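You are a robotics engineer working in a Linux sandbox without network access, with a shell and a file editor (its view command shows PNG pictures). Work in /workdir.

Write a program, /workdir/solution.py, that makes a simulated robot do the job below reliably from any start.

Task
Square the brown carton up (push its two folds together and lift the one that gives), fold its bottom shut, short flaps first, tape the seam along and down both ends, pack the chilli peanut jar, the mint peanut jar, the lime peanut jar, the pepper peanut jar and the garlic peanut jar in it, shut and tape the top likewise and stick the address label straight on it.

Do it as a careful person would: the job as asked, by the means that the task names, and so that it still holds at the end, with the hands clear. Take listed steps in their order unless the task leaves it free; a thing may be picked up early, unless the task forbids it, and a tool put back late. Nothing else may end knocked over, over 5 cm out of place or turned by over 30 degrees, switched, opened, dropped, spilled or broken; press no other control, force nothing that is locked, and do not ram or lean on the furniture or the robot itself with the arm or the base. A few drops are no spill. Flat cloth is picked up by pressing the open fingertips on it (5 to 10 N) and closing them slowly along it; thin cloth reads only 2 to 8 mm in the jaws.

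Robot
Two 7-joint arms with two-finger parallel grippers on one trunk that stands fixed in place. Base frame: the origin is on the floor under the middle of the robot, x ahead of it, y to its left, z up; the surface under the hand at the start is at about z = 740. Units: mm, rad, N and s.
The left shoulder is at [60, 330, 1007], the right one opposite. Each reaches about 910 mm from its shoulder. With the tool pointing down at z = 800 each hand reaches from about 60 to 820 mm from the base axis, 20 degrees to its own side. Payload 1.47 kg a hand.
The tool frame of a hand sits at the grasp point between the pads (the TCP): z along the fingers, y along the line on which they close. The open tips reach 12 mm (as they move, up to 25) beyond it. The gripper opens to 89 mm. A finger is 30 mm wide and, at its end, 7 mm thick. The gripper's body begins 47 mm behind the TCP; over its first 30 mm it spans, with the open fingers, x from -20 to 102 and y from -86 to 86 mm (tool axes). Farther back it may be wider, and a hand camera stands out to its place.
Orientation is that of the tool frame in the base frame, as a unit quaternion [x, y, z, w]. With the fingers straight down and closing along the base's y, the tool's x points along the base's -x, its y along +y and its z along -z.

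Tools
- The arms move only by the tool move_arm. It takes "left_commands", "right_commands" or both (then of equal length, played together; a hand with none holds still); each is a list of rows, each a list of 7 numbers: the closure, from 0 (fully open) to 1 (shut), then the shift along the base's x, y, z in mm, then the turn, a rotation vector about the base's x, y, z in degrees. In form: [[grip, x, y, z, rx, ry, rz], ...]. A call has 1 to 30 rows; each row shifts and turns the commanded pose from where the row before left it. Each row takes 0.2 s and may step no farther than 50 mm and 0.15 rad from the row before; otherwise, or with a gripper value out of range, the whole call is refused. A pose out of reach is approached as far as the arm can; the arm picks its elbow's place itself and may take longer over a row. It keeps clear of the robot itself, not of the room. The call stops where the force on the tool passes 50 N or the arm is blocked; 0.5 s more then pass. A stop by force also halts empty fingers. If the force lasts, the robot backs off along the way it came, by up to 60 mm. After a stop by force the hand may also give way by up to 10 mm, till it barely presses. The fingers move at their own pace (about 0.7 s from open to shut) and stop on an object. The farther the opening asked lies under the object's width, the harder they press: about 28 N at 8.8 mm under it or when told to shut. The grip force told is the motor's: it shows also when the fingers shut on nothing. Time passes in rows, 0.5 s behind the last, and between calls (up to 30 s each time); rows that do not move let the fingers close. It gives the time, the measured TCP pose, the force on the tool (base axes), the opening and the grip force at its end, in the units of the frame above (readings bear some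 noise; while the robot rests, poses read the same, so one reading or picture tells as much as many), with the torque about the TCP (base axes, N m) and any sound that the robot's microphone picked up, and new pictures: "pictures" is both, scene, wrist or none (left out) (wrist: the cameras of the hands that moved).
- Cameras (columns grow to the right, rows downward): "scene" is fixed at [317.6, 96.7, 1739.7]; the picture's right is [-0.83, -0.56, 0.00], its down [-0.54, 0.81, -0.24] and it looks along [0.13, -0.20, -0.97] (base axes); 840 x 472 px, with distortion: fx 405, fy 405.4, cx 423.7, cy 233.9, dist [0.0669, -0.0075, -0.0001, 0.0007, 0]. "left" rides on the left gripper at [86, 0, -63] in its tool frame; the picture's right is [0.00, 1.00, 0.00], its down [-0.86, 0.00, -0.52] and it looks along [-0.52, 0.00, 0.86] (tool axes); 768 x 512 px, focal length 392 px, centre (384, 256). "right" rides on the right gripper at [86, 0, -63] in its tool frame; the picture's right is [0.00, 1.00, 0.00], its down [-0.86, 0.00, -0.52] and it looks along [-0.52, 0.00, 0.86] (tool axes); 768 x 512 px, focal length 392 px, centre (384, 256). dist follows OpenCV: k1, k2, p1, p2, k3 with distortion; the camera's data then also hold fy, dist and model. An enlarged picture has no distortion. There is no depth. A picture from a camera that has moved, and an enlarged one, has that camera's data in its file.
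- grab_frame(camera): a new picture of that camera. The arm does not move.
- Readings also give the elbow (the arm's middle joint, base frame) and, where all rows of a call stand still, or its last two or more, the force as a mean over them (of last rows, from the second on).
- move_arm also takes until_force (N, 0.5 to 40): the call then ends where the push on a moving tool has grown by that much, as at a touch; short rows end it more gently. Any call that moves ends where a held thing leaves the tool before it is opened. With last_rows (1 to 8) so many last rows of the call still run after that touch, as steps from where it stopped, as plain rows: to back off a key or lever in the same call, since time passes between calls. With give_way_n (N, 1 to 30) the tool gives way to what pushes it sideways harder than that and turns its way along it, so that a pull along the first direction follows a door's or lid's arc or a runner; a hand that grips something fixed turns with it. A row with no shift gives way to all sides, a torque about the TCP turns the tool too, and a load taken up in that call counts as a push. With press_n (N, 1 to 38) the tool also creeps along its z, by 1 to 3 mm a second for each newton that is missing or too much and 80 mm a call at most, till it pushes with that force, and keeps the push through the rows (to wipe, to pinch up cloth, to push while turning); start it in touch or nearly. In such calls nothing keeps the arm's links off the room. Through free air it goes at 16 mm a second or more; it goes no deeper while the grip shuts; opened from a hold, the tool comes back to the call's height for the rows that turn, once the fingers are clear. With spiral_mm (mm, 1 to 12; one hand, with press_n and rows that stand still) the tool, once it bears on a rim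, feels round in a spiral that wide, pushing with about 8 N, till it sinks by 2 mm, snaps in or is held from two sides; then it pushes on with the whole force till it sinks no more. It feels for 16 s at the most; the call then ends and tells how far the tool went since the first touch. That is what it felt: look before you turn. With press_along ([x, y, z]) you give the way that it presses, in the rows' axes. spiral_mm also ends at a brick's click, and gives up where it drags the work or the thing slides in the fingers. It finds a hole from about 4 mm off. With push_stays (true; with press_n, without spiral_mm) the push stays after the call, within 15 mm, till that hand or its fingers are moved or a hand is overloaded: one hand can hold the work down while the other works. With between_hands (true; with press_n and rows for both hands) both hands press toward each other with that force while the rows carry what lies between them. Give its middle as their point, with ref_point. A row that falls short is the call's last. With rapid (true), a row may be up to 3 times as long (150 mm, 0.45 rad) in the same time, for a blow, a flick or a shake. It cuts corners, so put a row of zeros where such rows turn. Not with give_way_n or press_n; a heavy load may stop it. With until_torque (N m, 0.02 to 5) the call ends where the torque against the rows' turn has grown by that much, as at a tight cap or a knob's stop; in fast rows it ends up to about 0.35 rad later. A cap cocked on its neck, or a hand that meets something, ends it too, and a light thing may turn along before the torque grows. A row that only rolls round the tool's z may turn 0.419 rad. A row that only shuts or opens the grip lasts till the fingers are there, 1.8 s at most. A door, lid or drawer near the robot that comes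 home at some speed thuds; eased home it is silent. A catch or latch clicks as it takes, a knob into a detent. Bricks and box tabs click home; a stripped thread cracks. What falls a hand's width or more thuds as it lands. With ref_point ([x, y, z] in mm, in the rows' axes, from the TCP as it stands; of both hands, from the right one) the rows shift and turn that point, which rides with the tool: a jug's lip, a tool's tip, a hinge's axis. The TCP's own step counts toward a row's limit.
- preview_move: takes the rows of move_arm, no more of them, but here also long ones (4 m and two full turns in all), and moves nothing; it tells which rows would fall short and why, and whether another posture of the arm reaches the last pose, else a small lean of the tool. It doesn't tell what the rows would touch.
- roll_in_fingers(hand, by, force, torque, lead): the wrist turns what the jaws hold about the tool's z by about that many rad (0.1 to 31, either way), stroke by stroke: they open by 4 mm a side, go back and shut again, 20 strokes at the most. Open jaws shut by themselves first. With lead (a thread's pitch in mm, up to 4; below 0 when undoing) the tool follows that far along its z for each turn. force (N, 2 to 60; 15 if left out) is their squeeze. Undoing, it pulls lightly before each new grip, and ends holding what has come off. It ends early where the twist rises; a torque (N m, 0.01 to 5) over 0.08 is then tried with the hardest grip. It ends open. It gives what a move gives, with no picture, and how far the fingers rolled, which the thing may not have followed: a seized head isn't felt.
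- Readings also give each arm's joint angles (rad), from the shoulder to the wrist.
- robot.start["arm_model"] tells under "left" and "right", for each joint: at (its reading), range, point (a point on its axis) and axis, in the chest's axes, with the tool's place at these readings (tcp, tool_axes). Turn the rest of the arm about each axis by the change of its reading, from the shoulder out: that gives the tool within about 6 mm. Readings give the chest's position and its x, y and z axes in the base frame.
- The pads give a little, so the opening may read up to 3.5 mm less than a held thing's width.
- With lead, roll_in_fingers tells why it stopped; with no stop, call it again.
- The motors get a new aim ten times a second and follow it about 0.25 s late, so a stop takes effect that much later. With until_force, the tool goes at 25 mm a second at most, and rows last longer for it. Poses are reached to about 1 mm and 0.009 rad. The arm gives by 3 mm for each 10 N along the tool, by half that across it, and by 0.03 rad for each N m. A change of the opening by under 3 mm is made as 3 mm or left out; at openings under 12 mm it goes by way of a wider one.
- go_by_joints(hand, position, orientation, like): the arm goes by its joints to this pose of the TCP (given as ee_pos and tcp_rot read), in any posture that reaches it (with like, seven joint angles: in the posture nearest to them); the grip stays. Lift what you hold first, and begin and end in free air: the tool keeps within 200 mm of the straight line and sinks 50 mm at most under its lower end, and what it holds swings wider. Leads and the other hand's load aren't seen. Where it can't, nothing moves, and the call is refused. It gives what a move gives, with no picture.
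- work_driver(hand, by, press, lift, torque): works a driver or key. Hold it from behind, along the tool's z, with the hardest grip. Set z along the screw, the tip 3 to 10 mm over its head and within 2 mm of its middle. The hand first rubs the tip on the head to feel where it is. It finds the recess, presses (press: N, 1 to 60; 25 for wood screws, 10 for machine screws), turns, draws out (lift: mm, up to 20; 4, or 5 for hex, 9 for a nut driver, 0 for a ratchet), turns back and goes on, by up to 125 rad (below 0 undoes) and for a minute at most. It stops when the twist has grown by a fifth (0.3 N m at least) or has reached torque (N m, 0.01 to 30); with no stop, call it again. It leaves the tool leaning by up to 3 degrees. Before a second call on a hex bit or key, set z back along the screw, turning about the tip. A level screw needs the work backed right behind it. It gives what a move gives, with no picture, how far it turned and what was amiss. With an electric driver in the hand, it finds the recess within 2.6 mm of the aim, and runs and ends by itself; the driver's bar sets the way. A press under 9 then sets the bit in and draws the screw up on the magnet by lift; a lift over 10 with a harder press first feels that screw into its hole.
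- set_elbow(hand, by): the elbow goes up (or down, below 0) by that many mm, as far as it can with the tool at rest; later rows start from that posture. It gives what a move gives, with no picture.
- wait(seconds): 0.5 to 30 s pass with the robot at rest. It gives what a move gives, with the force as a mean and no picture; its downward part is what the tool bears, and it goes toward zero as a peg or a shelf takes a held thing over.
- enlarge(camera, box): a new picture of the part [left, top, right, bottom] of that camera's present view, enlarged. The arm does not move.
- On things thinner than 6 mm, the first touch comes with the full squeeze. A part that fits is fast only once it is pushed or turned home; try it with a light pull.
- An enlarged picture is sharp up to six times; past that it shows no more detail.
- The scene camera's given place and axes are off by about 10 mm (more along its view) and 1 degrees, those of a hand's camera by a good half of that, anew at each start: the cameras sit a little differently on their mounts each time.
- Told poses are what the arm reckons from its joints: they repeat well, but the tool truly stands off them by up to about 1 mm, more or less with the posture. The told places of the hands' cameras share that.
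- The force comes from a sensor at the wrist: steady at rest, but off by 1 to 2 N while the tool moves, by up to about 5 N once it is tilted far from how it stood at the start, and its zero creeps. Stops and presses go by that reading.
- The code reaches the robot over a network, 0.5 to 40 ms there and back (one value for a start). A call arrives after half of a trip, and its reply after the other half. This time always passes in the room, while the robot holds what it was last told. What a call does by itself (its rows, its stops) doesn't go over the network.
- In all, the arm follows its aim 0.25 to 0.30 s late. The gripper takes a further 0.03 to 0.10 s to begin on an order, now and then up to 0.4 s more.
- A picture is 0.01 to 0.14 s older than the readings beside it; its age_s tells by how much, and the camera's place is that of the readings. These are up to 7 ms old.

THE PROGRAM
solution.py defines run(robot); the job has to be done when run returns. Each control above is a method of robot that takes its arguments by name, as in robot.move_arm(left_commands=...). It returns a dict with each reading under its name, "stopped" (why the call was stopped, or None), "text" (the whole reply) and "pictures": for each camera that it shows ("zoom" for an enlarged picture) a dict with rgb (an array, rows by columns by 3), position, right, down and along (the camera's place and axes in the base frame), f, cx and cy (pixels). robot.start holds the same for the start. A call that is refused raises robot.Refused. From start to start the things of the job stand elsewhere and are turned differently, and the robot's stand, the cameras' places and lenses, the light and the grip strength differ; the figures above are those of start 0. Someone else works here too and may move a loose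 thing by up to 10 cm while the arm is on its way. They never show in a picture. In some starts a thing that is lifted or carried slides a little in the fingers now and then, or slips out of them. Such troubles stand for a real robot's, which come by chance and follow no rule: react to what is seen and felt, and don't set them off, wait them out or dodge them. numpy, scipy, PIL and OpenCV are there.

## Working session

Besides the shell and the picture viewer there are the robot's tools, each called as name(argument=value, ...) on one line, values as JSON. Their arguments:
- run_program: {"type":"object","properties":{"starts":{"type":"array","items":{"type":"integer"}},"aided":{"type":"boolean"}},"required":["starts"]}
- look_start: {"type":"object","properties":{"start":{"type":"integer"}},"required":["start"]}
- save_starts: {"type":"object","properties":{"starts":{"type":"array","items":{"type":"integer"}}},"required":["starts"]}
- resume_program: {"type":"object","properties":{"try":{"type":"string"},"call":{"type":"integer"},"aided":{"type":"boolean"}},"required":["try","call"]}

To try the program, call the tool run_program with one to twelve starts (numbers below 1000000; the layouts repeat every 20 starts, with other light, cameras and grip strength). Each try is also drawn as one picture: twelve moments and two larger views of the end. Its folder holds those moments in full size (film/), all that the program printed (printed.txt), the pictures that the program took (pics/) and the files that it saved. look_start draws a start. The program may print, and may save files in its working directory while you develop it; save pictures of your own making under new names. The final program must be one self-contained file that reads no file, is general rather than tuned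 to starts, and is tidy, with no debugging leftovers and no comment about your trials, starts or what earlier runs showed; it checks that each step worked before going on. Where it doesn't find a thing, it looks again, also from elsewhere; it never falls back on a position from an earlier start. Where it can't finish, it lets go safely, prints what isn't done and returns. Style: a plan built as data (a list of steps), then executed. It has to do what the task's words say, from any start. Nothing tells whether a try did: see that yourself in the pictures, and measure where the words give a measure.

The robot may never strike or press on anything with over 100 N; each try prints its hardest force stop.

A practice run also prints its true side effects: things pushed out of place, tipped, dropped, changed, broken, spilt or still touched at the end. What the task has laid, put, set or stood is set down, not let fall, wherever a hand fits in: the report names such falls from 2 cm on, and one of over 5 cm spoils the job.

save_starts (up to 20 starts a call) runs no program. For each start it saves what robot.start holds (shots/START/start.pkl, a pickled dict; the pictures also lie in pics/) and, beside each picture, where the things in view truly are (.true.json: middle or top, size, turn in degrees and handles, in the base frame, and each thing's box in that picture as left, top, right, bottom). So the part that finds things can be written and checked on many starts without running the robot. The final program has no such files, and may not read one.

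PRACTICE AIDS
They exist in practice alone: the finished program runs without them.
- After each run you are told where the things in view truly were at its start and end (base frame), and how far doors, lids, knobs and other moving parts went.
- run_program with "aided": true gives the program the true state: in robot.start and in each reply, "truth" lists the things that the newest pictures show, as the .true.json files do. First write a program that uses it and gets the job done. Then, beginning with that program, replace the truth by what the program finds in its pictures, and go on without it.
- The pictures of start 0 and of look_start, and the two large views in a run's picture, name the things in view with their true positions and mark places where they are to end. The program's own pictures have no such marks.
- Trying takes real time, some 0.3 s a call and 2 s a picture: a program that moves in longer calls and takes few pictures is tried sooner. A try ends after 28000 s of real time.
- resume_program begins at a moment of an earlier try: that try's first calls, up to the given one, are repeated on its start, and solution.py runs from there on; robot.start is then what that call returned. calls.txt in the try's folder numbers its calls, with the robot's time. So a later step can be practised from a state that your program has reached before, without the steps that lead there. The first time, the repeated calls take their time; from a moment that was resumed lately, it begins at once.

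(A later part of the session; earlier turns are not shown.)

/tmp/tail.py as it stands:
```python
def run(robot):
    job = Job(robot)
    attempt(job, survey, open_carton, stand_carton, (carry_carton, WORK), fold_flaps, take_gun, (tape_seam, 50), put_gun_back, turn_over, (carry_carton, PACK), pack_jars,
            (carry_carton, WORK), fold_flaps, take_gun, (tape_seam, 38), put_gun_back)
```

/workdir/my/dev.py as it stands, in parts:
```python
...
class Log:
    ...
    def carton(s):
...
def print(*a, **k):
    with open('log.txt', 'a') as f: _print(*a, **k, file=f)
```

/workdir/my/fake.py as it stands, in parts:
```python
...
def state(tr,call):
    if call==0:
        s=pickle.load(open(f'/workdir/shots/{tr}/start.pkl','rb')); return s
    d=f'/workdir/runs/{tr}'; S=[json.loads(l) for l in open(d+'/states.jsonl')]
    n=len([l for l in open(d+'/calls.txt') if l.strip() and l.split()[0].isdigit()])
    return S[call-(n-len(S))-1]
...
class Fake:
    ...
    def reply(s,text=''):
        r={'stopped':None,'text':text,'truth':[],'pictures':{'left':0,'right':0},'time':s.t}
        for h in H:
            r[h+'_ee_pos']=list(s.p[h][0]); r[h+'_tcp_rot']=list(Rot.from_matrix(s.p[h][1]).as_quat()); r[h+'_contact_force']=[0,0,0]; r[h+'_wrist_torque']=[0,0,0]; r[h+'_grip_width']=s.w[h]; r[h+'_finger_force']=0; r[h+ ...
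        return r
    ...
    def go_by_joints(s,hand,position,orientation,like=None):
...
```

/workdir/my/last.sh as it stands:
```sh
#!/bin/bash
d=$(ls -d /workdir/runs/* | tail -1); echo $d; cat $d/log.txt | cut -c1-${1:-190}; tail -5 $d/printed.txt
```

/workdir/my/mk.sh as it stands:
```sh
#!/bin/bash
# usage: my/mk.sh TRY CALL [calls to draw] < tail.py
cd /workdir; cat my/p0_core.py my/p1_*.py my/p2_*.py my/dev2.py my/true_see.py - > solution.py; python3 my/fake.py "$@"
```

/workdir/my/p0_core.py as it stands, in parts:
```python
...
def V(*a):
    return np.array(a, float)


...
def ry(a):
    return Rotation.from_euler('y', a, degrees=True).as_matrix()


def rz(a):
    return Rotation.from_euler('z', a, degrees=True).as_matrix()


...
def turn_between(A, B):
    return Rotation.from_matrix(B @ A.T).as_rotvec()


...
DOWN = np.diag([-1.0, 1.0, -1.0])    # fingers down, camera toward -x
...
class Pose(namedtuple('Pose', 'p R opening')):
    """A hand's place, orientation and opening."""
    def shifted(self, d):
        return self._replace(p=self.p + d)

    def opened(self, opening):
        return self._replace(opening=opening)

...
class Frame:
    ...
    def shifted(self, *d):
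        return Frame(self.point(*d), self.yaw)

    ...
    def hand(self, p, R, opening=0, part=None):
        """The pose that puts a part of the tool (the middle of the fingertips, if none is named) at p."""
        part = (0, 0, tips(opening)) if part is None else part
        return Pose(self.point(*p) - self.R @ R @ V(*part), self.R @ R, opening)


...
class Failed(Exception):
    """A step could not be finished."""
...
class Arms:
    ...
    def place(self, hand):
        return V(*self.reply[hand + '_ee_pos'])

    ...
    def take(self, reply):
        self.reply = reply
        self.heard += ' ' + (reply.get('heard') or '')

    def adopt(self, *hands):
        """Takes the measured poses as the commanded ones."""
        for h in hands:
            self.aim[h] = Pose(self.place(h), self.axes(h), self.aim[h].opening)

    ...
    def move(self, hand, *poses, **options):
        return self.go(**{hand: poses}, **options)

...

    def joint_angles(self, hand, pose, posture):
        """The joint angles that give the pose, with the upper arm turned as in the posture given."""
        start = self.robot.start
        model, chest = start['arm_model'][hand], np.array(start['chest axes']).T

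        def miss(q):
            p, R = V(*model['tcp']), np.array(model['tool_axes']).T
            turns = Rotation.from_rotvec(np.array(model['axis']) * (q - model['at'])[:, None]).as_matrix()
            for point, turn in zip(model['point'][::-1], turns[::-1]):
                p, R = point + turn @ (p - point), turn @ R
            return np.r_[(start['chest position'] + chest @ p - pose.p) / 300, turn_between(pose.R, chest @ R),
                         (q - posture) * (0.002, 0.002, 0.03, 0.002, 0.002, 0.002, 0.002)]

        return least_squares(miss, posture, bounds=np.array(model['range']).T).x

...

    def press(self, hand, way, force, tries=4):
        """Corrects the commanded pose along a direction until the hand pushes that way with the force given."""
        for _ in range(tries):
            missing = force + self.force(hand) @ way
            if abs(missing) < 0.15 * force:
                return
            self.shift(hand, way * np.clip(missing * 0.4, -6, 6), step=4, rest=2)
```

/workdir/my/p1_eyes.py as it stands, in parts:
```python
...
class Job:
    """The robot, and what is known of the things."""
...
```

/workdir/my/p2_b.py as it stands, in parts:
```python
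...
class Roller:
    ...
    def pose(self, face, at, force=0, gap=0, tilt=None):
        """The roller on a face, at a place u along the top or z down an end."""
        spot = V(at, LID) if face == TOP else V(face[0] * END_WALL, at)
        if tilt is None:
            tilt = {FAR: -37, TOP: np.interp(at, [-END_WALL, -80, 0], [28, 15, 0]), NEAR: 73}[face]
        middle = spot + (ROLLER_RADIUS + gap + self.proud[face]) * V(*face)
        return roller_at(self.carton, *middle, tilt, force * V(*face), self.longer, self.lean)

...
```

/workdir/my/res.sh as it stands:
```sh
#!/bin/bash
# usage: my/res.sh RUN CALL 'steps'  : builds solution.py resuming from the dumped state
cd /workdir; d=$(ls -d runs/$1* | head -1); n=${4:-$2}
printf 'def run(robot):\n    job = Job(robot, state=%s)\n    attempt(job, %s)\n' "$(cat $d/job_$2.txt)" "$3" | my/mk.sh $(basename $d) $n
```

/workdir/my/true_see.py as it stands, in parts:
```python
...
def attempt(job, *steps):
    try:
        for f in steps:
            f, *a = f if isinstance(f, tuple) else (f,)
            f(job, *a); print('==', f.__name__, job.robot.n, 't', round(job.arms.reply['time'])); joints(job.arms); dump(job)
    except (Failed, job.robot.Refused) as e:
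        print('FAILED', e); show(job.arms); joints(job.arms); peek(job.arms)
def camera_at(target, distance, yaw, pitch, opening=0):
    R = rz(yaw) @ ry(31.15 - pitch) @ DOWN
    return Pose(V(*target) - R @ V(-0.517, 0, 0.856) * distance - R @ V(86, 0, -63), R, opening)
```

run_program(starts=[3,16], aided=true)

```text
start 3: the program ran to its end; ended at 464 s after 257 calls; force stops 0; side effects: pepper peanuts is still touched; picture: runs/064_start3/film.png
truly, at the start (base frame, mm): brown carton middle [448.0, -147.0, 742.0], turned -100.0 degrees; chilli peanut jar middle [373.0, 166.0, 788.0], turned -99.0 degrees; brown carton inside top [404.0, -139.0, 838.0], turned -100.0 degrees; mint peanut jar middle [419.0, 74.0, 788.0], turned -90.0 degrees; lime peanut jar middle [465.0, 166.0, 788.0], turned -81.0 degrees; pepper peanut jar middle [511.0, 74.0, 788.0], turned -99.0 degrees; garlic peanut jar middle [557.0, 166.0, 788.0], turned -90.0 degrees; address label middle [683.0, 87.0, 815.0], turned -87.0 degrees; brown carton left bottom flap middle [358.0, -110.0, 749.0], turned to 0.0 degrees (shut 90.0, open 0.0); brown carton left wall middle [452.0, -127.0, 749.0], turned to 2.0 degrees (shut 90.0, open 0.0); brown carton front bottom flap middle [351.0, -129.0, 742.0], turned to 0.0 degrees (shut 90.0, open 0.0); brown carton left top flap middle [545.0, -144.0, 749.0], turned to 0.0 degrees (shut 90.0, open 0.0); brown carton front top flap middle [545.0, -164.0, 742.0], turned to 0.0 degrees (shut 90.0, open 0.0); brown carton back bottom flap middle [317.0, -316.0, 752.0], turned to 0.0 degrees (shut 90.0, open 0.0); jar board middle [465.0, 120.0, 745.0], turned -90.0 degrees; brown carton back wall middle [414.0,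 -333.0, 752.0], turned to 178.0 degrees (shut 90.0, open 0.0)
truly, at the end (base frame, mm): brown carton middle [345.0, -174.0, 792.0], turned 109.0 degrees; chilli peanut jar middle [463.0, -211.0, 785.0], turned 177.0 degrees; mint peanut jar middle [438.0, -138.0, 785.0], turned -132.0 degrees; lime peanut jar middle [420.0, -79.0, 785.0], turned -32.0 degrees; pepper peanut jar middle [512.0, 74.0, 1009.0], turned -99.0 degrees; garlic peanut jar middle [557.0, 166.0, 788.0], turned -90.0 degrees; address label middle [683.0, 87.0, 815.0], turned -87.0 degrees; brown carton left top flap middle [474.0, -250.0, 887.0], turned to -0.1 degrees (shut 90.0, open 0.0); brown carton right top flap middle [397.0, -28.0, 887.0], turned to -0.3 degrees (shut 90.0, open 0.0); brown carton back top flap middle [525.0, -105.0, 891.0], turned to 1.1 degrees (shut 90.0, open 0.0); brown carton left wall middle [474.0, -249.0, 792.0], turned to 88.0 degrees (shut 90.0, open 0.0); brown carton right wall middle [398.0, -28.0, 792.0], turned to 88.0 degrees (shut 90.0, open 0.0); brown carton front top flap middle [346.0, -173.0, 891.0], turned to 1.0 degrees (shut 90.0, open 0.0); jar board middle [465.0, 120.0, 745.0], turned -90.0 degrees; brown carton back wall middle [526.0, -105.0, 792.0], turned to 92.0 degrees (shut 90.0, open 0.0); label feeder middle [709.0, 89.0, 777.0], turned -87.0 degrees
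truly, parts that move: brown carton left bottom flap turns from 90 (shut) to 0 (open) degrees: 0 at the start, -0.2 to 90 on the way, 89.8 at the end; brown carton left wall turns from 90 (shut) to 0 (open) degrees: 2 at the start, 2 to 127.9 on the way, 88 at the end; brown carton front bottom flap turns from 90 (shut) to 0 (open) degrees: 0 at the start, -3.7 to 90.3 on the way, 90.1 at the end; brown carton left top flap turns from 90 (shut) to 0 (open) degrees: 0 at the start, -0.4 to 0.1 on the way, -0.1 at the end; brown carton front top flap turns from 90 (shut) to 0 (open) degrees: 0 at the start, 0 to 1 on the way, 1 at the end; brown carton back bottom flap turns from 90 (shut) to 0 (open) degrees: 0 at the start, -3.5 to 90.3 on the way, 90.1 at the end; brown carton back wall turns from 90 (shut) to 0 (open) degrees: 178 at the start, 52.1 to 178 on the way, 92 at the end; brown carton back top flap turns from 90 (shut) to 0 (open) degrees: 0 at the start, 0 to 2.8 on the way, 1.1 at the end

start 16: the program ran to its end; ended at 469 s after 259 calls; force stops 0; side effects: pepper peanuts is still touched; picture: runs/064_start16/film.png
truly, at the start (base frame, mm): brown carton middle [475.0, -125.0, 742.0], turned -90.0 degrees; chilli peanut jar middle [373.0, 166.0, 788.0], turned -99.0 degrees; brown carton inside top [430.0, -125.0, 838.0], turned -90.0 degrees; mint peanut jar middle [419.0, 74.0, 788.0], turned -90.0 degrees; lime peanut jar middle [465.0, 166.0, 788.0], turned -81.0 degrees; pepper peanut jar middle [511.0, 74.0, 788.0], turned -99.0 degrees; garlic peanut jar middle [557.0, 166.0, 788.0], turned -90.0 degrees; address label middle [669.0, 85.0, 815.0], turned -90.0 degrees; brown carton left bottom flap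 middle [380.0, -105.0, 749.0], turned to 0.0 degrees (shut 90.0, open 0.0); brown carton front bottom flap middle [376.0, -125.0, 742.0], turned to 0.0 degrees (shut 90.0, open 0.0); brown carton left wall middle [475.0, -105.0, 749.0], turned to 2.0 degrees (shut 90.0, open 0.0); jar board middle [465.0, 120.0, 745.0], turned -90.0 degrees; brown carton left top flap middle [570.0, -105.0, 749.0], turned to 0.0 degrees (shut 90.0, open 0.0); brown carton front top flap middle [574.0, -125.0, 742.0], turned to 0.0 degrees (shut 90.0, open 0.0); brown carton back bottom flap middle [376.0, -315.0, 752.0], turned to 0.0 degrees (shut 90.0, open 0.0); brown carton back wall middle [475.0, -315.0, 752.0], turned to 178.0 degrees (shut 90.0, open 0.0)
truly, at the end (base frame, mm): brown carton middle [341.0, -174.0, 792.0], turned 108.0 degrees; chilli peanut jar middle [458.0, -212.0, 785.0], turned -170.0 degrees; mint peanut jar middle [434.0, -138.0, 783.0], turned -133.0 degrees; lime peanut jar middle [416.0, -78.0, 785.0], turned -29.0 degrees; pepper peanut jar middle [510.0, 74.0, 1008.0], turned -99.0 degrees; garlic peanut jar middle [557.0, 166.0, 788.0], turned -90.0 degrees; address label middle [669.0, 85.0, 815.0], turned -90.0 degrees; brown carton left top flap middle [468.0, -251.0, 887.0], turned to 0.3 degrees (shut 90.0, open 0.0); brown carton right top flap middle [395.0, -29.0, 887.0], turned to 0.0 degrees (shut 90.0, open 0.0); brown carton back top flap middle [521.0, -107.0, 891.0], turned to 1.3 degrees (shut 90.0, open 0.0); brown carton left wall middle [468.0, -251.0, 792.0], turned to 88.0 degrees (shut 90.0, open 0.0); brown carton right wall middle [395.0, -29.0, 792.0], turned to 88.0 degrees (shut 90.0, open 0.0); brown carton front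 top flap middle [342.0, -173.0, 891.0], turned to 1.1 degrees (shut 90.0, open 0.0); jar board middle [465.0, 120.0, 745.0], turned -90.0 degrees; brown carton back wall middle [522.0, -107.0, 792.0], turned to 92.0 degrees (shut 90.0, open 0.0); label feeder middle [695.0, 85.0, 777.0], turned -90.0 degrees
truly, parts that move: brown carton left bottom flap turns from 90 (shut) to 0 (open) degrees: 0 at the start, 0 to 90 on the way, 89.8 at the end; brown carton front bottom flap turns from 90 (shut) to 0 (open) degrees: 0 at the start, -6.5 to 90.3 on the way, 90.1 at the end; brown carton left wall turns from 90 (shut) to 0 (open) degrees: 2 at the start, 2 to 128.2 on the way, 88 at the end; brown carton left top flap turns from 90 (shut) to 0 (open) degrees: 0 at the start, 0 to 0.3 on the way, 0.3 at the end; brown carton front top flap turns from 90 (shut) to 0 (open) degrees: 0 at the start, 0 to 1.2 on the way, 1.1 at the end; brown carton back bottom flap turns from 90 (shut) to 0 (open) degrees: 0 at the start, -6.1 to 90.3 on the way, 90.1 at the end; brown carton back wall turns from 90 (shut) to 0 (open) degrees: 178 at the start, 51.8 to 178 on the way, 92 at the end; brown carton back top flap turns from 90 (shut) to 0 (open) degrees: 0 at the start, 0 to 3.4 on the way, 1.3 at the end
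```

```bash
cd /workdir; tail -32 runs/064_start3/log.txt | cut -c1-200; echo; tail -12 runs/064_start16/log.txt | cut -c1-200; ls runs/064_start3 | head -30; grep '==' runs/064_start3/log.txt
```

```text
   [206 move_arm] stopped in row 11 (left hand): touch
[206] touch True l p[ 462.8 -209.9  795.4] F[-0.   0.3  1.3] w51.3
[210] see chilli jar [ 462.8 -210.4  748. ] 0.0 fit 0.75 moved 1 err [-0.2  0.6  1. ] 0.0 0.0s
   facing mint -56.6822498315984 -15 10.7
[215] see mint jar [421.  74. 750.] 0.0 fit 0.81 moved 2 err [2. 0. 0.] 0.0 0.0s
jar mint [421.  74. 750.] -15
[217] gripped l p[421.5  74.  798.4] F[-0.3  0.2  0.4] w52.0
[218] lifted l p[421.   73.9 818.1] F[-0.1  0.1 -0.9] w52.0
[220] across l p[ 438.5 -140.5 1017.8] F[-0.3  0.3 -0.9] w52.0
[221] see carton [ 435.4 -139.4  838. ] -70.8 fit 0.50 moved 2 err [-0.1 -0.   0. ] 0.2 0.1s
   [224 move_arm] stopped in row 11 (left hand): touch
[224] touch True l p[ 439.2 -139.7  795.1] F[-0.3 -0.   0.4] w52.0
[228] see mint jar [ 438.8 -138.1  748. ] 0.0 fit 0.81 moved 2 err [ 0.8 -0.1  1. ] 0.0 0.0s
   facing lime -71.6822498315984 -120 13.0
[233] see lime jar [464. 165. 750.] 0.0 fit 0.86 moved 1 err [-1. -1.  0.] 0.0 0.0s
jar lime [464. 165. 750.] -120
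[235] gripped l p[463.8 165.1 797.9] F[-0.1  0.4 -0.4] w52.0
[236] lifted l p[463.9 165.4 817.7] F[-0.4  0.5 -1.4] w52.0
[238] across l p[ 419.9  -81.6 1017.5] F[-0.2  0.5 -1.4] w52.0
[239] see carton [ 436.2 -140.   838. ] -70.5 fit 0.85 moved 1 err [0.7 0.5 0. ] 0.5 0.1s
   [242 move_arm] stopped in row 11 (left hand): touch
[242] touch True l p[421.2 -80.3 795.4] F[ 0.1 -0.   0.9] w52.0
[246] see lime jar [421.3 -78.9 748. ] 0.0 fit 0.89 moved 2 err [1.3 0.1 1. ] 0.0 0.0s
   facing pepper -161.6822498315984 105 8.7
[251] see pepper jar [511.  76. 750.] 0.0 fit 0.71 moved 1 err [0. 2. 0.] 0.0 0.0s
jar pepper [511.  76. 750.] 105
[253] gripped l p[511.3  76.7 798.6] F[-0.3 -0.4  0. ] w51.5
[254] lifted l p[511.6  76.2 818. ] F[-0.3 -0.  -0.7] w51.5
FAILED it found no way there; nothing moved
[255]  l p[ 511.6   76.3 1019.6] F[-0.1 -0.  -0.8] w51.5 r p[ 474.6 -369.8 1037.8] F[-0.1  0.   0.3] w55.9
   q [0.02, -0.02, 0.4, 1.98, 0.3, 1.0, 2.11] [-0.13, -0.31, 0.0, 2.19, 0.08, 1.14, -0.5]
   [256] carton [345, -174, 792] yaw 109 tilt 90 in [437, -142, 748]  Bt=1 Ft=1 Lt=-0 Rt=-0 Bw=92 Lw=88 Rw=88

   [244 move_arm] stopped in row 11 (left hand): touch
[244] touch True l p[415.4 -80.1 795.2] F[ 0.  -0.3  0.6] w51.4
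[248] see lime jar [415.3 -79.  748. ] 0.0 fit 0.84 moved 1 err [-0.7 -1.   1. ] 0.0 0.0s
   facing pepper -161.84145367893865 105 8.7
[253] see pepper jar [509.  75. 750.] 0.0 fit 0.70 moved 2 err [-2.  1.  0.] 0.0 0.0s
jar pepper [509.  75. 750.] 105
[255] gripped l p[508.7  75.2 798. ] F[ 0.3  0.2 -0.6] w51.4
[256] lifted l p[508.6  75.1 817.6] F[ 0.3 -0.2 -1.4] w51.4
FAILED it found no way there; nothing moved
[257]  l p[ 509.3   75.4 1017.6] F[ 0.1 -0.5 -1.6] w51.4 r p[ 474.2 -369.5 1037.8] F[ 0.1  0.  -0.2] w55.9
   q [0.22, -0.02, 0.21, 1.99, 0.29, 0.99, 2.12] [-0.13, -0.32, -0.0, 2.19, 0.07, 1.14, -0.5]
   [258] carton [341, -174, 792] yaw 108 tilt 90 in [433, -143, 748]  Bt=1 Ft=1 Lt=0 Rt=0 Bw=92 Lw=88 Rw=88
calls.txt
film
film.png
job_134.txt
job_142.txt
job_178.txt
job_191.txt
job_42.txt
job_54.txt
job_67.txt
job_7.txt
job_83.txt
job_94.txt
log.txt
pics
printed.txt
see_007_address.pkl
see_007_chilli.pkl
see_007_flat.pkl
see_007_garlic.pkl
see_007_lime.pkl
see_007_mint.pkl
see_007_pepper.pkl
see_007_tape.pkl
see_014_flat.pkl
see_060_carton.pkl
see_067_carton.pkl
see_087_tape.pkl
see_099_roller.pkl
see_102_roller.pkl
== survey 7 t 12
== open_carton 42 t 78
== stand_carton 54 t 106
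== carry_carton 67 t 120
== fold_flaps 83 t 160
== take_gun 94 t 185
== tape_seam 134 t 259
== put_gun_back 142 t 282
== turn_over 178 t 341
== carry_carton 191 t 357
```

```bash
cd /workdir; python3 - <<'E'
p='my/p0_core.py'; s=open(p).read()
a=s.index("    def joint_angles(self"); b=s.index("    def press(self, hand, way")
s=s[:a]+'''    def pose_at(self, hand, angles):
        """Where the joint angles put the hand."""
        start = self.robot.start
        model, chest = start['arm_model'][hand], np.array(start['chest axes']).T
        p, R = V(*model['tcp']), np.array(model['tool_axes']).T
        turns = Rotation.from_rotvec(np.array(model['axis']) * (angles - model['at'])[:, None]).as_matrix()
        for point, turn in zip(model['point'][::-1], turns[::-1]):
            p, R = point + turn @ (p - point), turn @ R
        return Pose(start['chest position'] + chest @ p, chest @ R, self.aim[hand].opening)

    def angles_for(self, hand, pose, posture):
        """The joint angles that give the pose, with the upper arm turned as in the posture given."""
        def miss(angles):
            there = self.pose_at(hand, angles)
            return np.r_[(there.p - pose.p) / 300, turn_between(pose.R, there.R),
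                         (angles - posture) * (0.002, 0.002, 0.03, 0.002, 0.002, 0.002, 0.002)]

        return least_squares(miss, posture, bounds=np.array(self.robot.start['arm_model'][hand]['range']).T).x

    def swing(self, hand, pose, posture, halvings=2):
        """Goes by the joints, through free air, into a posture like the one given; if refused, in two halves."""
        like = self.angles_for(hand, pose, posture)
        try:
            self.take(self.robot.go_by_joints(hand=hand, position=pose.p.tolist(), like=like.tolist(),
                                              orientation=Rotation.from_matrix(pose.R).as_quat().tolist()))
        except self.robot.Refused as refusal:
            print('   refused', refusal, np.round(like, 2).tolist())
            if not halvings:
                raise Failed(str(refusal)) from None
            between = (like + self.reply[hand + '_joint angles']) / 2
            midway = self.pose_at(hand, between)._replace(p=(self.place(hand) + pose.p) / 2)
            self.swing(hand, midway, between, halvings - 1)
            self.swing(hand, pose, like, halvings - 1)
            return
        self.adopt(hand)
        if self.reply['stopped']:
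            raise (Slipped if 'held thing left' in self.reply['stopped'] else Failed)(self.reply['stopped'])

'''+s[b:]
open(p,'w').write(s)
E
grep -n "24[4-9] \|25[0-6] " runs/064_start3/calls.txt | cut -c1-250; cat runs/064_start3/job_191.txt | cut -c1-1500
```

```text
244:244 446.8 s move_arm
245:245 448.9 s move_arm
246:246 448.9 s grab_frame
247:247 450.0 s move_arm
248:248 453.4 s go_by_joints
249:249 455.1 s move_arm
250:250 456.1 s wait
251:251 456.1 s grab_frame
252:252 458.5 s move_arm
253:253 460.0 s move_arm
254:254 461.6 s move_arm
255:255 463.6 s move_arm
256:256 463.7 s grab_frame
{'mounts': {'left': [-5.353325303948855, -4.917545576966231, -6.053820903108427, -0.5777724779364135, -0.2944234220769409, -0.023073838855805263], 'right': [4.727502849584642, -2.863535623592203, 2.3347316282623445, 0.1279248180430873, -0.033031536496880676, -0.1593321363693646]}, 'jars': {'chilli': ('F', [374.0, 166.0, 750.0], 0.0), 'mint': ('F', [419.0, 75.0, 750.0], 0.0), 'lime': ('F', [465.0, 166.0, 750.0], 0.0), 'pepper': ('F', [511.0, 75.0, 750.0], 0.0), 'garlic': ('F', [557.0, 166.0, 750.0], 0.0)}, 'carton': ('F', [435.96446565957234, -141.00105902148746, 838.0], -71.6822498315984), 'gun': ('F', [400.87402086030005, -537.3342099901691, 769.0], -14.686999809185915), 'gun_home': ('F', [400.9511492536268, -535.212647993811, 769.0], -13.923917656452746), 'label': ('F', [682.9932732482256, 87.31812250064655, 815.0], 3.2318810997649714), 'zero': {'left': [0.73, 0.27, 0.5], 'right': [0.22999999999999998, -0.21, -0.38]}, 'holds': {'left': None, 'right': None}, 'aim': {'left': ([394.98364323089675, -30.055963368048722, 1008.0], [[-0.8712678262482454, -0.34202014332566877, -0.35201505153067975], [-0.31711555482817855, 0.9396926207859089, -0.12812300077085084], [0.3746065934159121,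 -8.338736376485054e-17, -0.9271838545667878]], 56.0), 'right': ([475.01635676910325, -249.9440366319513, 1008.0], [[0.9305475967963664, 0.3420201433256685, 0.13077993598406573], [0.33869162680182474, -0.9396926207859085, 0.04760000393743934], [0.13917310096006544, -4.6165520659981814e-17, -0.9902680687
```

```bash
cd /workdir; cat > my/res2.sh <<'E'
#!/bin/bash
# usage: my/res2.sh RUN JOBN 'steps' CALL : like res.sh, but without the dumped aim
cd /workdir; d=$(ls -d runs/$1* | head -1); n=${4:-$2}
printf 'def run(robot):\n    state = %s\n    del state["aim"]\n    job = Job(robot, state=state)\n    attempt(job, %s)\n' "$(cat $d/job_$2.txt)" "$3" | my/mk.sh $(basename $d) $n
E
chmod +x my/res2.sh; my/res2.sh 064_start3 191 "(pack_jar,'pepper'), (pack_jar,'garlic'), (carry_carton, WORK), fold_flaps, take_gun, (tape_seam, 38), put_gun_back" 247
```

```text
call 6: left jars -44.0 link 8 row 7
call 7: left jars -43.0 link 8 row 0
call 8: left jars -43.0 link 8 row 0
call 9: left jars -6.0 link 8 row 0
call 24: left jars -45.0 link 8 row 7
call 25: left jars -48.0 link 8 row 0
call 26: left jars -44.0 link 8 row 0
call 27: left jars -5.0 link 8 row 0
call 37 swing left: pair 16
call 56: pair 6.0 links (8, 8) row 8
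call 57: pair 23.0 links (8, 8) row 0
call 76: right jump -0.67 row 1
call 107: right limit 0.0 j1 row 16; right UNREACHABLE -33.08 row 14 [292.  49. 954.] q[ 3.   1.5 -1.4  2.7  1.1  0.1 -0.6]; right jump -1.72 row 15; right mast 2.0 link 4 row 17
call 109: right limit 0.02 j1 row 0; right mast 5.0 link 4 row 0
call 110: right limit 0.03 j1 row 0; right mast 1.0 link 4 row 5
call 111: right limit 0.07 j1 row 0; right mast 6.0 link 4 row 0
call 112: right limit 0.09 j1 row 0
call 113: right limit 0.0 j1 row 4; right UNREACHABLE -10.23 row 5 [300.  41. 955.] q[ 3.   1.  -1.9  2.8 -1.  -0.   1.1]
call 114: right UNREACHABLE -23.38 row 0 [304.  37. 967.] q[ 3.   0.9 -2.   2.7 -1.4 -0.   1.4]; right limit 0.0 j1 row 0; right jump -0.7 row 1
call 118: right limit 0.0 j3 row 1; right stretched 0.44 row 13 [ 671. -355. 1064.]; right UNREACHABLE -276.0 row 29 [ 500. -450. 1130.] q[ 2.3 -0.1 -2.8  2.1 -2.  -0.8  3. ]; right jump -0.68 row 14
call 119: right UNREACHABLE -281.99 row 0 [ 497. -455. 1125.] q[ 2.3 -0.  -2.8  2.2 -1.8 -0.8  3. ]; right limit 0.01 j7 row 20; right jump -2.29 row 1
call 120: right limit 0.08 j3 row 7
call 121: right limit 0.08 j3 row 0
dry ok 124 calls 213 s {'left': array([-0.4,  0.3,  0.7,  1.8,  0.5,  1.4, -2.1]), 'right': array([ 2.2,  0.5, -2.8,  2.5,  0.7,  0.6,  2.3])}
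```

resume_program(try="064_start3", call=247, aided=true)

```text
start 3: the program ran to its end; ended at 686 s after 120 calls; force stops 0; side effects: none; picture: runs/065_start3/film.png
truly, at the start (base frame, mm): brown carton middle [448.0, -147.0, 742.0], turned -100.0 degrees; chilli peanut jar middle [373.0, 166.0, 788.0], turned -99.0 degrees; brown carton inside top [404.0, -139.0, 838.0], turned -100.0 degrees; mint peanut jar middle [419.0, 74.0, 788.0], turned -90.0 degrees; lime peanut jar middle [465.0, 166.0, 788.0], turned -81.0 degrees; pepper peanut jar middle [511.0, 74.0, 788.0], turned -99.0 degrees; garlic peanut jar middle [557.0, 166.0, 788.0], turned -90.0 degrees; address label middle [683.0, 87.0, 815.0], turned -87.0 degrees; brown carton left bottom flap middle [358.0, -110.0, 749.0], turned to 0.0 degrees (shut 90.0, open 0.0); brown carton left wall middle [452.0, -127.0, 749.0], turned to 2.0 degrees (shut 90.0, open 0.0); brown carton front bottom flap middle [351.0, -129.0, 742.0], turned to 0.0 degrees (shut 90.0, open 0.0); brown carton left top flap middle [545.0, -144.0, 749.0], turned to 0.0 degrees (shut 90.0, open 0.0); brown carton front top flap middle [545.0, -164.0, 742.0], turned to 0.0 degrees (shut 90.0, open 0.0); brown carton back bottom flap middle [317.0, -316.0, 752.0], turned to 0.0 degrees (shut 90.0, open 0.0); jar board middle [465.0, 120.0, 745.0], turned -90.0 degrees; brown carton back wall middle [414.0, -333.0, 752.0], turned to 178.0 degrees (shut 90.0, open 0.0)
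truly, at the end (base frame, mm): brown carton middle [449.0, -221.0, 792.0], turned 137.0 degrees; address label middle [683.0, 87.0, 815.0], turned -87.0 degrees; brown carton right top flap middle [462.0, -100.0, 839.0], turned to 90.0 degrees (shut 90.0, open 0.0); brown carton back top flap middle [542.0, -110.0, 843.0], turned to 90.2 degrees (shut 90.0, open 0.0); brown carton right wall middle [426.0, -69.0, 792.0], turned to 88.1 degrees (shut 90.0, open 0.0); jar board middle [465.0, 120.0, 745.0], turned -90.0 degrees; red tape gun middle [500.0, -543.0, 769.0], turned -14.0 degrees; brown carton back wall middle [575.0, -75.0, 792.0], turned to 91.9 degrees (shut 90.0, open 0.0); brown carton front top flap middle [481.0, -186.0, 843.0], turned to 90.2 degrees (shut 90.0, open 0.0); brown carton left top flap middle [561.0, -196.0, 839.0], turned to 90.0 degrees (shut 90.0, open 0.0); label feeder middle [709.0, 89.0, 777.0], turned -87.0 degrees; brown carton left wall middle [598.0, -227.0, 792.0], turned to 88.1 degrees (shut 90.0, open 0.0); napkin middle [456.0, -829.0, 755.0], its own corners [[482.0, -804.0, 740.0], [526.0, -864.0, 759.0], [470.0, -960.0, 741.0], [345.0, -739.0, 741.0]], 38% lying open
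truly, parts that move: brown carton left bottom flap turns from 90 (shut) to 0 (open) degrees: 0 at the start, -0.2 to 90 on the way, 89.8 at the end; brown carton left wall turns from 90 (shut) to 0 (open) degrees: 2 at the start, 2 to 127.9 on the way, 88.1 at the end; brown carton front bottom flap turns from 90 (shut) to 0 (open) degrees: 0 at the start, -3.7 to 90.3 on the way, 90 at the end; brown carton left top flap turns from 90 (shut) to 0 (open) degrees: 0 at the start, -0.4 to 91.1 on the way, 90 at the end; brown carton front top flap turns from 90 (shut) to 0 (open) degrees: 0 at the start, -0.9 to 90.3 on the way, 90.2 at the end; brown carton back bottom flap turns from 90 (shut) to 0 (open) degrees: 0 at the start, -3.5 to 90.3 on the way, 90 at the end; brown carton back wall turns from 90 (shut) to 0 (open) degrees: 178 at the start, 52.1 to 178 on the way, 91.9 at the end; brown carton back top flap turns from 90 (shut) to 0 (open) degrees: 0 at the start, -0.3 to 90.3 on the way, 90.2 at the end
```

```bash
cd /workdir; my/last.sh 170
```

```text
/workdir/runs/065_start3
   facing pepper -161.6822498315984 90 -3.8
[5] see pepper jar [512.  76. 750.] 0.0 fit 0.71 moved 1 err [1. 2. 0.] 0.0 0.1s
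jar pepper [512.  76. 750.] 90
[7] gripped l p[512.4  76.2 798. ] F[-0.2 -0.1  0.1] w51.3
[8] lifted l p[512.5  76.3 817.5] F[-0.1  0.  -1.4] w51.3
[10] across l p[ 502.9 -151.8 1018.3] F[-0.  -0.3 -1.3] w51.3
[11] see carton [ 437.4 -136.   838. ] -70.9 fit 0.89 moved 5 err [-2.7  2.9  0. ] 0.1 0.2s
   [14 move_arm] stopped in row 11 (left hand): touch
[14] touch True l p[ 502.4 -151.6  795.4] F[ 0.1 -0.1  1.3] w51.3
[18] see pepper jar [ 503.7 -150.6  748. ] 0.0 fit 0.63 moved 1 err [-0.3  0.4  1. ] 0.0 0.0s
== pack_jar 18 t 482
   q [0.65, 0.61, 0.45, 1.15, -0.57, 1.39, -1.71] [-0.13, -0.31, 0.0, 2.19, 0.08, 1.14, -0.5]
   facing garlic 18.317750168401602 15 11.9
[23] see garlic jar [559. 166. 750.] 0.0 fit 0.84 moved 2 err [2. 0. 0.] 0.0 0.0s
jar garlic [559. 166. 750.] 15
[25] gripped l p[559.1 166.2 798. ] F[-0.1 -0.1  0.3] w52.0
[26] lifted l p[558.5 166.1 817.9] F[ 0.  -0.  -0.9] w52.0
[28] across l p[ 399.7 -186.2 1017.9] F[ 0.1  0.1 -1.4] w52.0
[29] see carton [ 435.8 -137.1  838. ] -69.4 fit 0.82 moved 4 err [-2.2  1.   0. ] 1.6 0.1s
   [32 move_arm] stopped in row 11 (left hand): touch
[32] touch True l p[ 399.1 -185.8  795.2] F[-0.2  0.2  1.3] w52.0
[36] see garlic jar [ 397.2 -185.8  748. ] 0.0 fit 0.82 moved 2 err [0.2 0.2 1. ] 0.0 0.0s
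== pack_jar 36 t 510
   q [0.67, 0.61, 0.41, 1.09, -0.04, 1.52, 1.34] [-0.13, -0.31, 0.0, 2.19, 0.08, 1.14, -0.5]
[42] see carton [ 436.5 -141.8  838. ] -71.8 fit 0.59 moved 1 err [2.5 0.2 0. ] -0.8 0.4s
[44] pinched l p[-118.     2.6   75.4] F[ 0.   1.8 -0.1] w3.7 r p[116.1  -0.9  75.4] F[-0.6 -1.4  0.6] w3.7
[45] drawn l p[-116.3    2.3   75.3] F[-0.1  3.5 -2.3] w3.7 r p[117.1  -1.4  75.3] F[-0.7 -3.8 -0.9] w3.7
[49] see carton [ 512.3 -148.2  838. ] -43.2 fit 0.57 moved 2 err [1.7 0.  0. ] -0.2 0.6s
== carry_carton 49 t 530
   q [0.11, 0.26, 0.64, 1.7, 0.24, 1.24, -1.64] [0.06, 0.15, 0.11, 1.77, 0.08, 1.11, -0.7]
[54] short l p[-89.7  11.3  70.4] F[-5.1  1.3  1.4] w0.0 r p[ 80.4 -15.6  74. ] F[ 4.4 -1.5  1.4] w0.0
[55] short l p[-68.   10.6  32.6] F[-1.3  0.7  4. ] w0.0 r p[ 56.9 -24.   33.1] F[0.8 1.  3.1] w0.0
[56] spread l p[-67.6  10.5  26.5] F[-0.6  0.5  3.1] w0.0 r p[  2.6 -22.9  23.9] F[ 1.5 -0.7  2.6] w72.0
[58] left long l p[-70.9  53.   45.2] F[-2.6  3.8  5.6] w0.0 r p[  2.6 -22.7  24.5] F[ 0.6 -1.4  4.6] w72.0
[60] right long l p[-70.4  51.4  34.8] F[-4.9  3.8 13.5] w0.0 r p[ 49.7 -43.3  37.3] F[-1.  -3.4  5.6] w0.0
[62] held l p[-67.4  -0.8  30.3] F[-7.2  1.7 15.4] w0.0 r p[ 50.  -42.6  34.3] F[-1.5 -3.6  9.1] w0.0
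[63] right off l p[-67.3  -0.9  30.3] F[-7.7  2.1 15.7] w0.0 r p[  78.3 -153.9  173.8] F[ 0.1 -0.6  0. ] w0.0
== fold_flaps 63 t 567
   q [0.52, 0.37, 0.32, 1.97, -0.24, 0.56, -1.33] [-0.07, -0.33, -0.12, 2.31, 0.48, 1.11, 1.9]
[67] see tape gun [ 401.3 -537.9  769. ] -14.3 fit 0.93 moved 1 err [-2.9  0.4  0. ] -0.3 0.6s
[70] at gun r p[ 445.3 -548.7  769.5] F[-0.3  0.7 -0.1] w54.1
[72] gun r p[ 444.8 -548.9  829.6] F[ 0.2  0.2 -4.2] w22.1
== take_gun 74 t 592
   q [0.52, 0.37, 0.32, 1.97, -0.24, 0.56, -1.33] [1.98, -0.87, -1.87, 1.58, 0.28, 0.88, -0.86]
   seam [0.  1.5 0. ] 0.75 0.375
[80] see roller [ 513.4 -144.9  873. ] -42.5 fit 0.86 moved 7  0.1s
   roller 0.86 aside 7.3 longer 4.8
[83] see roller [ 520.4 -151.6  873. ] -42.5 fit 0.98 moved 4  0.1s
   roller 0.98 aside -1.1 longer -2.2
   [86 move_arm] heard: rip
[86] at -44 felt 5.3 longer 2.6 [-2.  0.  0.] [5.3 0.6 0.6] 22.1 left [-9.8  1.2 21.1]
   [87 move_arm] heard: rip
[87] at -25 felt 5.4 longer 2.6 [-2.9  0.   0. ] [ 5.4  0.1 -0.4] 22.3 left [-10.    1.2  21.2]
   [88 move_arm] heard: rip
[88] at -3 felt 4.8 longer 2.6 [-3.6  0.   0. ] [ 4.8  0.  -0.7] 22.3 left [-9.9  1.  21.3]
   [91 move_arm] heard: rip
[91] at 107 felt 6.7 longer 2.6 [-5.1  0.   0. ] [0.3 0.6 6.7] 22.1 left [-9.2  1.1 20.8]
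   [92 move_arm] heard: rip
[92] at 80 felt 7.2 longer 3.7 [-5.1  0.   0. ] [0.8 0.1 7.2] 22.1 left [-9.2  1.1 20.7]
   [93 move_arm] heard: rip
[93] at 45 felt 7.0 longer 4.0 [-5.1  0.   0. ] [0.5 0.2 7. ] 22.1 left [-9.4  1.4 21.1]
   [98 move_arm] heard: rip
[98] at 0 felt 7.0 longer 4.3 [-5.1  0.   0. ] [ 0.6 -0.3  7. ] 22.1 left [-9.2  1.6 21. ]
   [99 move_arm] heard: rip, rip, rip
[99] at -45 felt 6.9 longer 4.5 [-5.1  0.   0. ] [ 0.7 -0.1  6.9] 22.1 left [-9.2  1.8 21. ]
   [100 move_arm] heard: rip, rip
[100] at -78 felt 6.5 longer 4.7 [-5.1  0.   0. ] [ 0.6 -0.1  6.5] 22.1 left [-9.1  1.7 21.1]
   [101 move_arm] heard: rip
[101] at -107 felt 6.7 longer 4.6 [-5.1  0.   0. ] [ 0.1 -0.6  6.7] 22.1 left [-9.   1.8 20.9]
   [104 move_arm] heard: rip
[104] at -4 felt 4.6 longer 4.7 [-5.1  0.   0. ] [-4.6 -0.1  0.4] 22.1 left [-8.7  1.7 20.9]
   [105 move_arm] heard: rip
[105] at -38 felt 4.7 longer 4.7 [-5.1  0.  -1. ] [-4.7  0.2  0.1] 22.1 left [-8.7  1.  21.2]
[107] cut 47 r p[-246.     0.6  122.4] F[-5.2  0.   0.2] w22.3
   [108 move_arm] heard: snap
[108] cut 44 r p[-237.3    0.4  128.4] F[-5.1  0.7 -0.8] w22.3
== tape_seam 112 t 664
   q [0.07, 0.83, 0.58, 1.37, 0.32, 1.22, -1.93] [1.25, -0.66, -0.95, 2.5, 0.06, 0.18, -0.71]
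[116] gun down r p[ 445.6 -547.4  770.8] F[1.5 0.  3. ] w22.1
[119] see tape gun [ 405.3 -536.1  769. ] -14.2 fit 0.96 moved 4 err [0.1 0.9 0. ] -0.2 0.6s
== put_gun_back 120 t 686
   q [-0.24, 0.31, 0.6, 1.75, 0.5, 1.45, -2.09] [-0.42, -0.47, -0.13, 2.59, 0.23, 0.47, 2.66]
```

View /workdir/runs/065_start3/film.png

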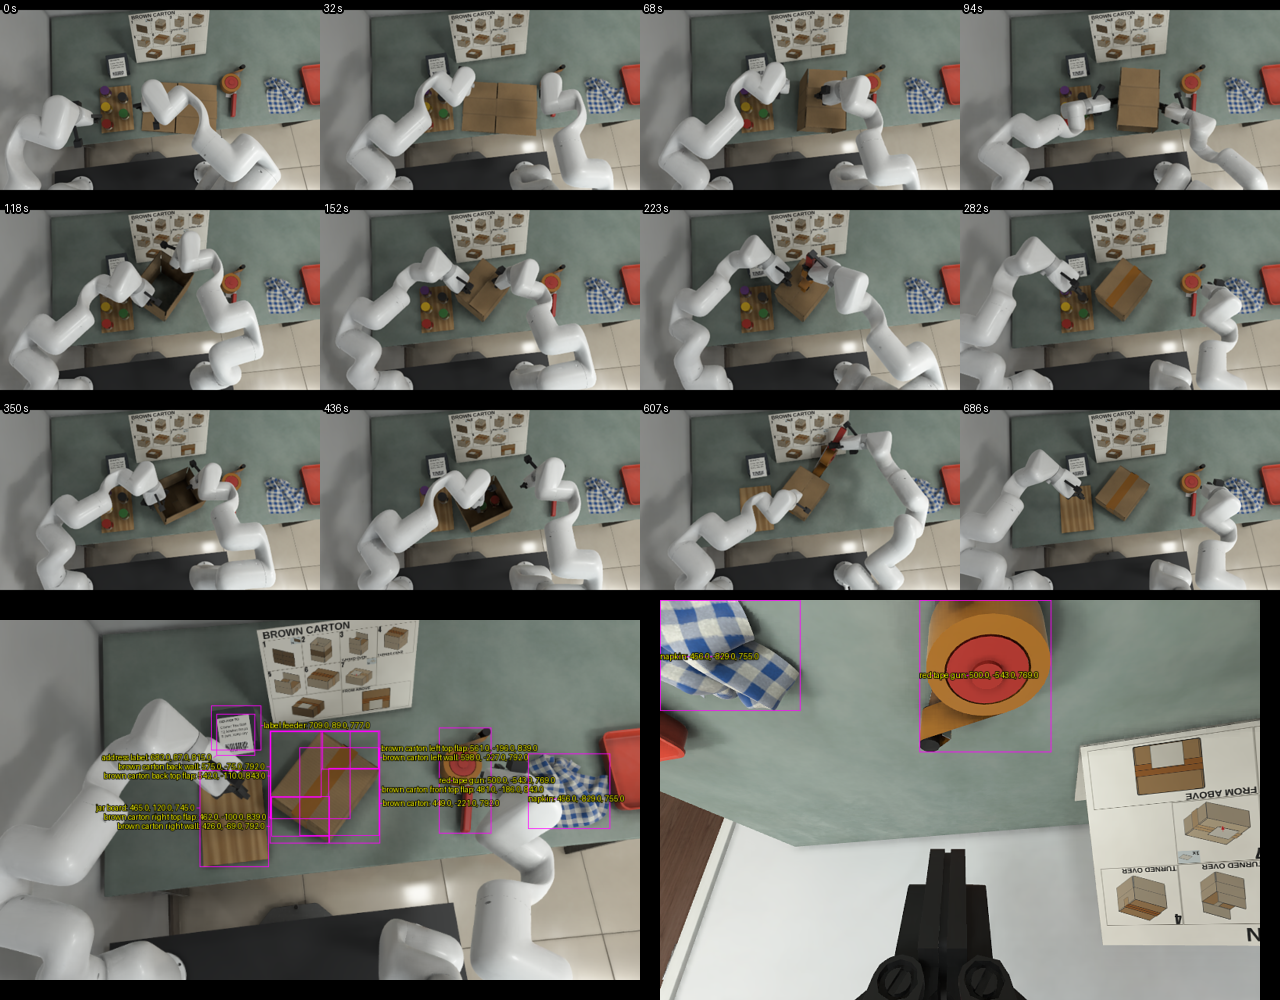

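```bash
cd /workdir; cat > /tmp/t.py <<E
def looks(job):
    arms = job.arms
    L = job.label
    print(L.origin, L.yaw, job.carton.origin, job.carton.yaw)
    arms.move('left', arms.aim['left'].shifted(V(0,0,40)).opened(60))
    for yaw, pitch, d in ((0, 10, 170), (10, 55, 190)):
        R = rz(yaw) @ ry(-pitch + 0) @ DOWN
        arms.move('left', camera_at(L.origin, d+40, yaw, pitch, 60), rest=1, pictures='wrist')
    job.robot.enlarge(camera='scene', box=[330, 0, 560, 130])
def run(robot):
    state = $(cat runs/065_start3/job_120.txt)
    job = Job(robot, state=state)
    attempt(job, looks)
E
my/mk.sh 065_start3 367 < /tmp/t.py; tail -3 runs/065_start3/calls.txt; cat /tmp/dry/log.txt
```

```text
call 2: left UNREACHABLE -90.0 row 7 [704.  87. 932.] q[ 0.4  1.1 -0.5  0.4  0.5  2.  -2.9]; left stretched 0.41 row 3 [604.  76. 973.]
call 3: left UNREACHABLE -31.75 row 0 [686.  84. 930.] q[ 0.2  1.2  1.1  0.4 -0.8  1.9 -2.6]; left jump -1.52 row 0; left stretched 0.41 row 0 [686.  84. 930.]; left wall 1.0 link 3 row 5
dry ok 4 calls 5 s {'left': array([-0.6,  0.8,  1.4,  1.9, -1.2,  1.1, -1.7]), 'right': array([-0.4, -0.5, -0.1,  2.6,  0.2,  0.5,  2.7])}
365 683.8 s move_arm
366 683.9 s grab_frame
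367 685.7 s move_arm
[683.   87.3 815. ] 3.2318810997649714 [ 513.3 -147.1  838. ] -42.49751693384447
== looks 4 t 5
   q [-0.57, 0.76, 1.37, 1.86, -1.24, 1.11, -1.72] [-0.42, -0.47, -0.13, 2.59, 0.23, 0.47, 2.66]
```

```bash
cd /workdir; cat > /tmp/t.py <<E
def looks(job):
    arms = job.arms
    L = job.label
    arms.move('left', arms.aim['left'].shifted(V(0,0,20)).opened(89))
    for yaw, pitch, d in ((0, 35, 200), (0, 62, 200), (30, 60, 200)):
        arms.move('left', camera_at(L.origin + (0,0,-15), d, yaw, pitch, 89), rest=1, pictures='wrist')
    job.robot.enlarge(camera='scene', box=[330, 0, 560, 130])
def run(robot):
    state = $(cat runs/065_start3/job_120.txt)
    job = Job(robot, state=state)
    attempt(job, looks)
E
my/mk.sh 065_start3 367 < /tmp/t.py
```

```text
dry ok 5 calls 6 s {'left': array([ 0.4,  0.5,  0.2,  1.7, -0.8,  0.8, -1.5]), 'right': array([-0.4, -0.5, -0.1,  2.6,  0.2,  0.5,  2.7])}
```

resume_program(try="065_start3", call=367, aided=true)

```text
start 3: the program ran to its end; ended at 693 s after 5 calls; force stops 0; side effects: none; picture: runs/066_start3/film.png
truly, at the start (base frame, mm): brown carton middle [448.0, -147.0, 742.0], turned -100.0 degrees; chilli peanut jar middle [373.0, 166.0, 788.0], turned -99.0 degrees; brown carton inside top [404.0, -139.0, 838.0], turned -100.0 degrees; mint peanut jar middle [419.0, 74.0, 788.0], turned -90.0 degrees; lime peanut jar middle [465.0, 166.0, 788.0], turned -81.0 degrees; pepper peanut jar middle [511.0, 74.0, 788.0], turned -99.0 degrees; garlic peanut jar middle [557.0, 166.0, 788.0], turned -90.0 degrees; address label middle [683.0, 87.0, 815.0], turned -87.0 degrees; brown carton left bottom flap middle [358.0, -110.0, 749.0], turned to 0.0 degrees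 (shut 90.0, open 0.0); brown carton left wall middle [452.0, -127.0, 749.0], turned to 2.0 degrees (shut 90.0, open 0.0); brown carton front bottom flap middle [351.0, -129.0, 742.0], turned to 0.0 degrees (shut 90.0, open 0.0); brown carton left top flap middle [545.0, -144.0, 749.0], turned to 0.0 degrees (shut 90.0, open 0.0); brown carton front top flap middle [545.0, -164.0, 742.0], turned to 0.0 degrees (shut 90.0, open 0.0); brown carton back bottom flap middle [317.0, -316.0, 752.0], turned to 0.0 degrees (shut 90.0, open 0.0); jar board middle [465.0, 120.0, 745.0], turned -90.0 degrees; brown carton back wall middle [414.0, -333.0, 752.0], turned to 178.0 degrees (shut 90.0, open 0.0)
truly, at the end (base frame, mm): brown carton middle [449.0, -221.0, 792.0], turned 137.0 degrees; address label middle [683.0, 87.0, 815.0], turned -87.0 degrees; label feeder middle [709.0, 89.0, 777.0], turned -87.0 degrees; brown carton back wall middle [575.0, -75.0, 792.0], turned to 91.9 degrees (shut 90.0, open 0.0); brown carton back top flap middle [542.0, -110.0, 843.0], turned to 90.2 degrees (shut 90.0, open 0.0); jar board middle [465.0, 120.0, 745.0], turned -90.0 degrees; brown carton right top flap middle [462.0, -100.0, 839.0], turned to 90.0 degrees (shut 90.0, open 0.0); brown carton right wall middle [426.0, -69.0, 792.0], turned to 88.1 degrees (shut 90.0, open 0.0); red tape gun middle [500.0, -543.0, 769.0], turned -14.0 degrees; brown carton left top flap middle [561.0, -196.0, 839.0], turned to 90.0 degrees (shut 90.0, open 0.0); brown carton front top flap middle [481.0, -186.0, 843.0], turned to 90.2 degrees (shut 90.0, open 0.0); brown carton left wall middle [598.0, -227.0, 792.0], turned to 88.1 degrees (shut 90.0, open 0.0); leaflet middle [833.0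, -225.0, 873.0], turned -88.0 degrees; napkin middle [456.0, -829.0, 755.0], its own corners [[482.0, -804.0, 740.0], [526.0, -864.0, 759.0], [470.0, -960.0, 741.0], [345.0, -739.0, 741.0]], 38% lying open
truly, parts that move: brown carton left bottom flap turns from 90 (shut) to 0 (open) degrees: 0 at the start, 0 to 89.8 on the way, 89.8 at the end; brown carton left wall turns from 90 (shut) to 0 (open) degrees: 2 at the start, 2 to 88.1 on the way, 88.1 at the end; brown carton front bottom flap turns from 90 (shut) to 0 (open) degrees: 0 at the start, 0 to 90.1 on the way, 90 at the end; brown carton left top flap turns from 90 (shut) to 0 (open) degrees: 0 at the start, -0.3 to 91.1 on the way, 90 at the end; brown carton front top flap turns from 90 (shut) to 0 (open) degrees: 0 at the start, 0 to 90.3 on the way, 90.2 at the end; brown carton back bottom flap turns from 90 (shut) to 0 (open) degrees: 0 at the start, 0 to 90.1 on the way, 90 at the end; brown carton back wall turns from 90 (shut) to 0 (open) degrees: 178 at the start, 91.9 to 178 on the way, 91.9 at the end; brown carton right top flap turns from 90 (shut) to 0 (open) degrees: -0.3 at the start, -0.3 to 92.8 on the way, 90 at the end
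```

```bash
cd /workdir; d=$(ls -d runs/* | tail -1); ls $d/pics; cat my/mont.py; python3 - <<E
import cv2,glob,numpy as np
f=sorted(glob.glob('$d/pics/*.png')); print(f)
ims=[cv2.resize(cv2.imread(x),(768,512)) for x in f[-4:]]
cv2.imwrite('my/a.png',np.vstack([np.hstack(ims[:2]),np.hstack(ims[2:])]))
E
```

```text
419_left.json
419_left.png
421_left.json
421_left.png
422_left.json
422_left.png
423_zoom.json
423_zoom.png
import sys,cv2,numpy as np
def mont(files,out,cols=2,w=None):
    ims=[cv2.imread(f) if isinstance(f,str) else f for f in files]
    if w: ims=[cv2.resize(i,(w,int(i.shape[0]*w/i.shape[1])),interpolation=cv2.INTER_AREA) for i in ims]
    H=max(i.shape[0] for i in ims);W=max(i.shape[1] for i in ims)
    rows=(len(ims)+cols-1)//cols
    M=np.zeros((rows*H,cols*W,3),np.uint8)
    for k,i in enumerate(ims):
        M[k//cols*H:k//cols*H+i.shape[0],k%cols*W:k%cols*W+i.shape[1]]=i
    cv2.imwrite(out,M)
if __name__=='__main__':
    mont(sys.argv[4:],sys.argv[1],int(sys.argv[2]),int(sys.argv[3]) or None)
['runs/066_start3/pics/419_left.png', 'runs/066_start3/pics/421_left.png', 'runs/066_start3/pics/422_left.png', 'runs/066_start3/pics/423_zoom.png']
```

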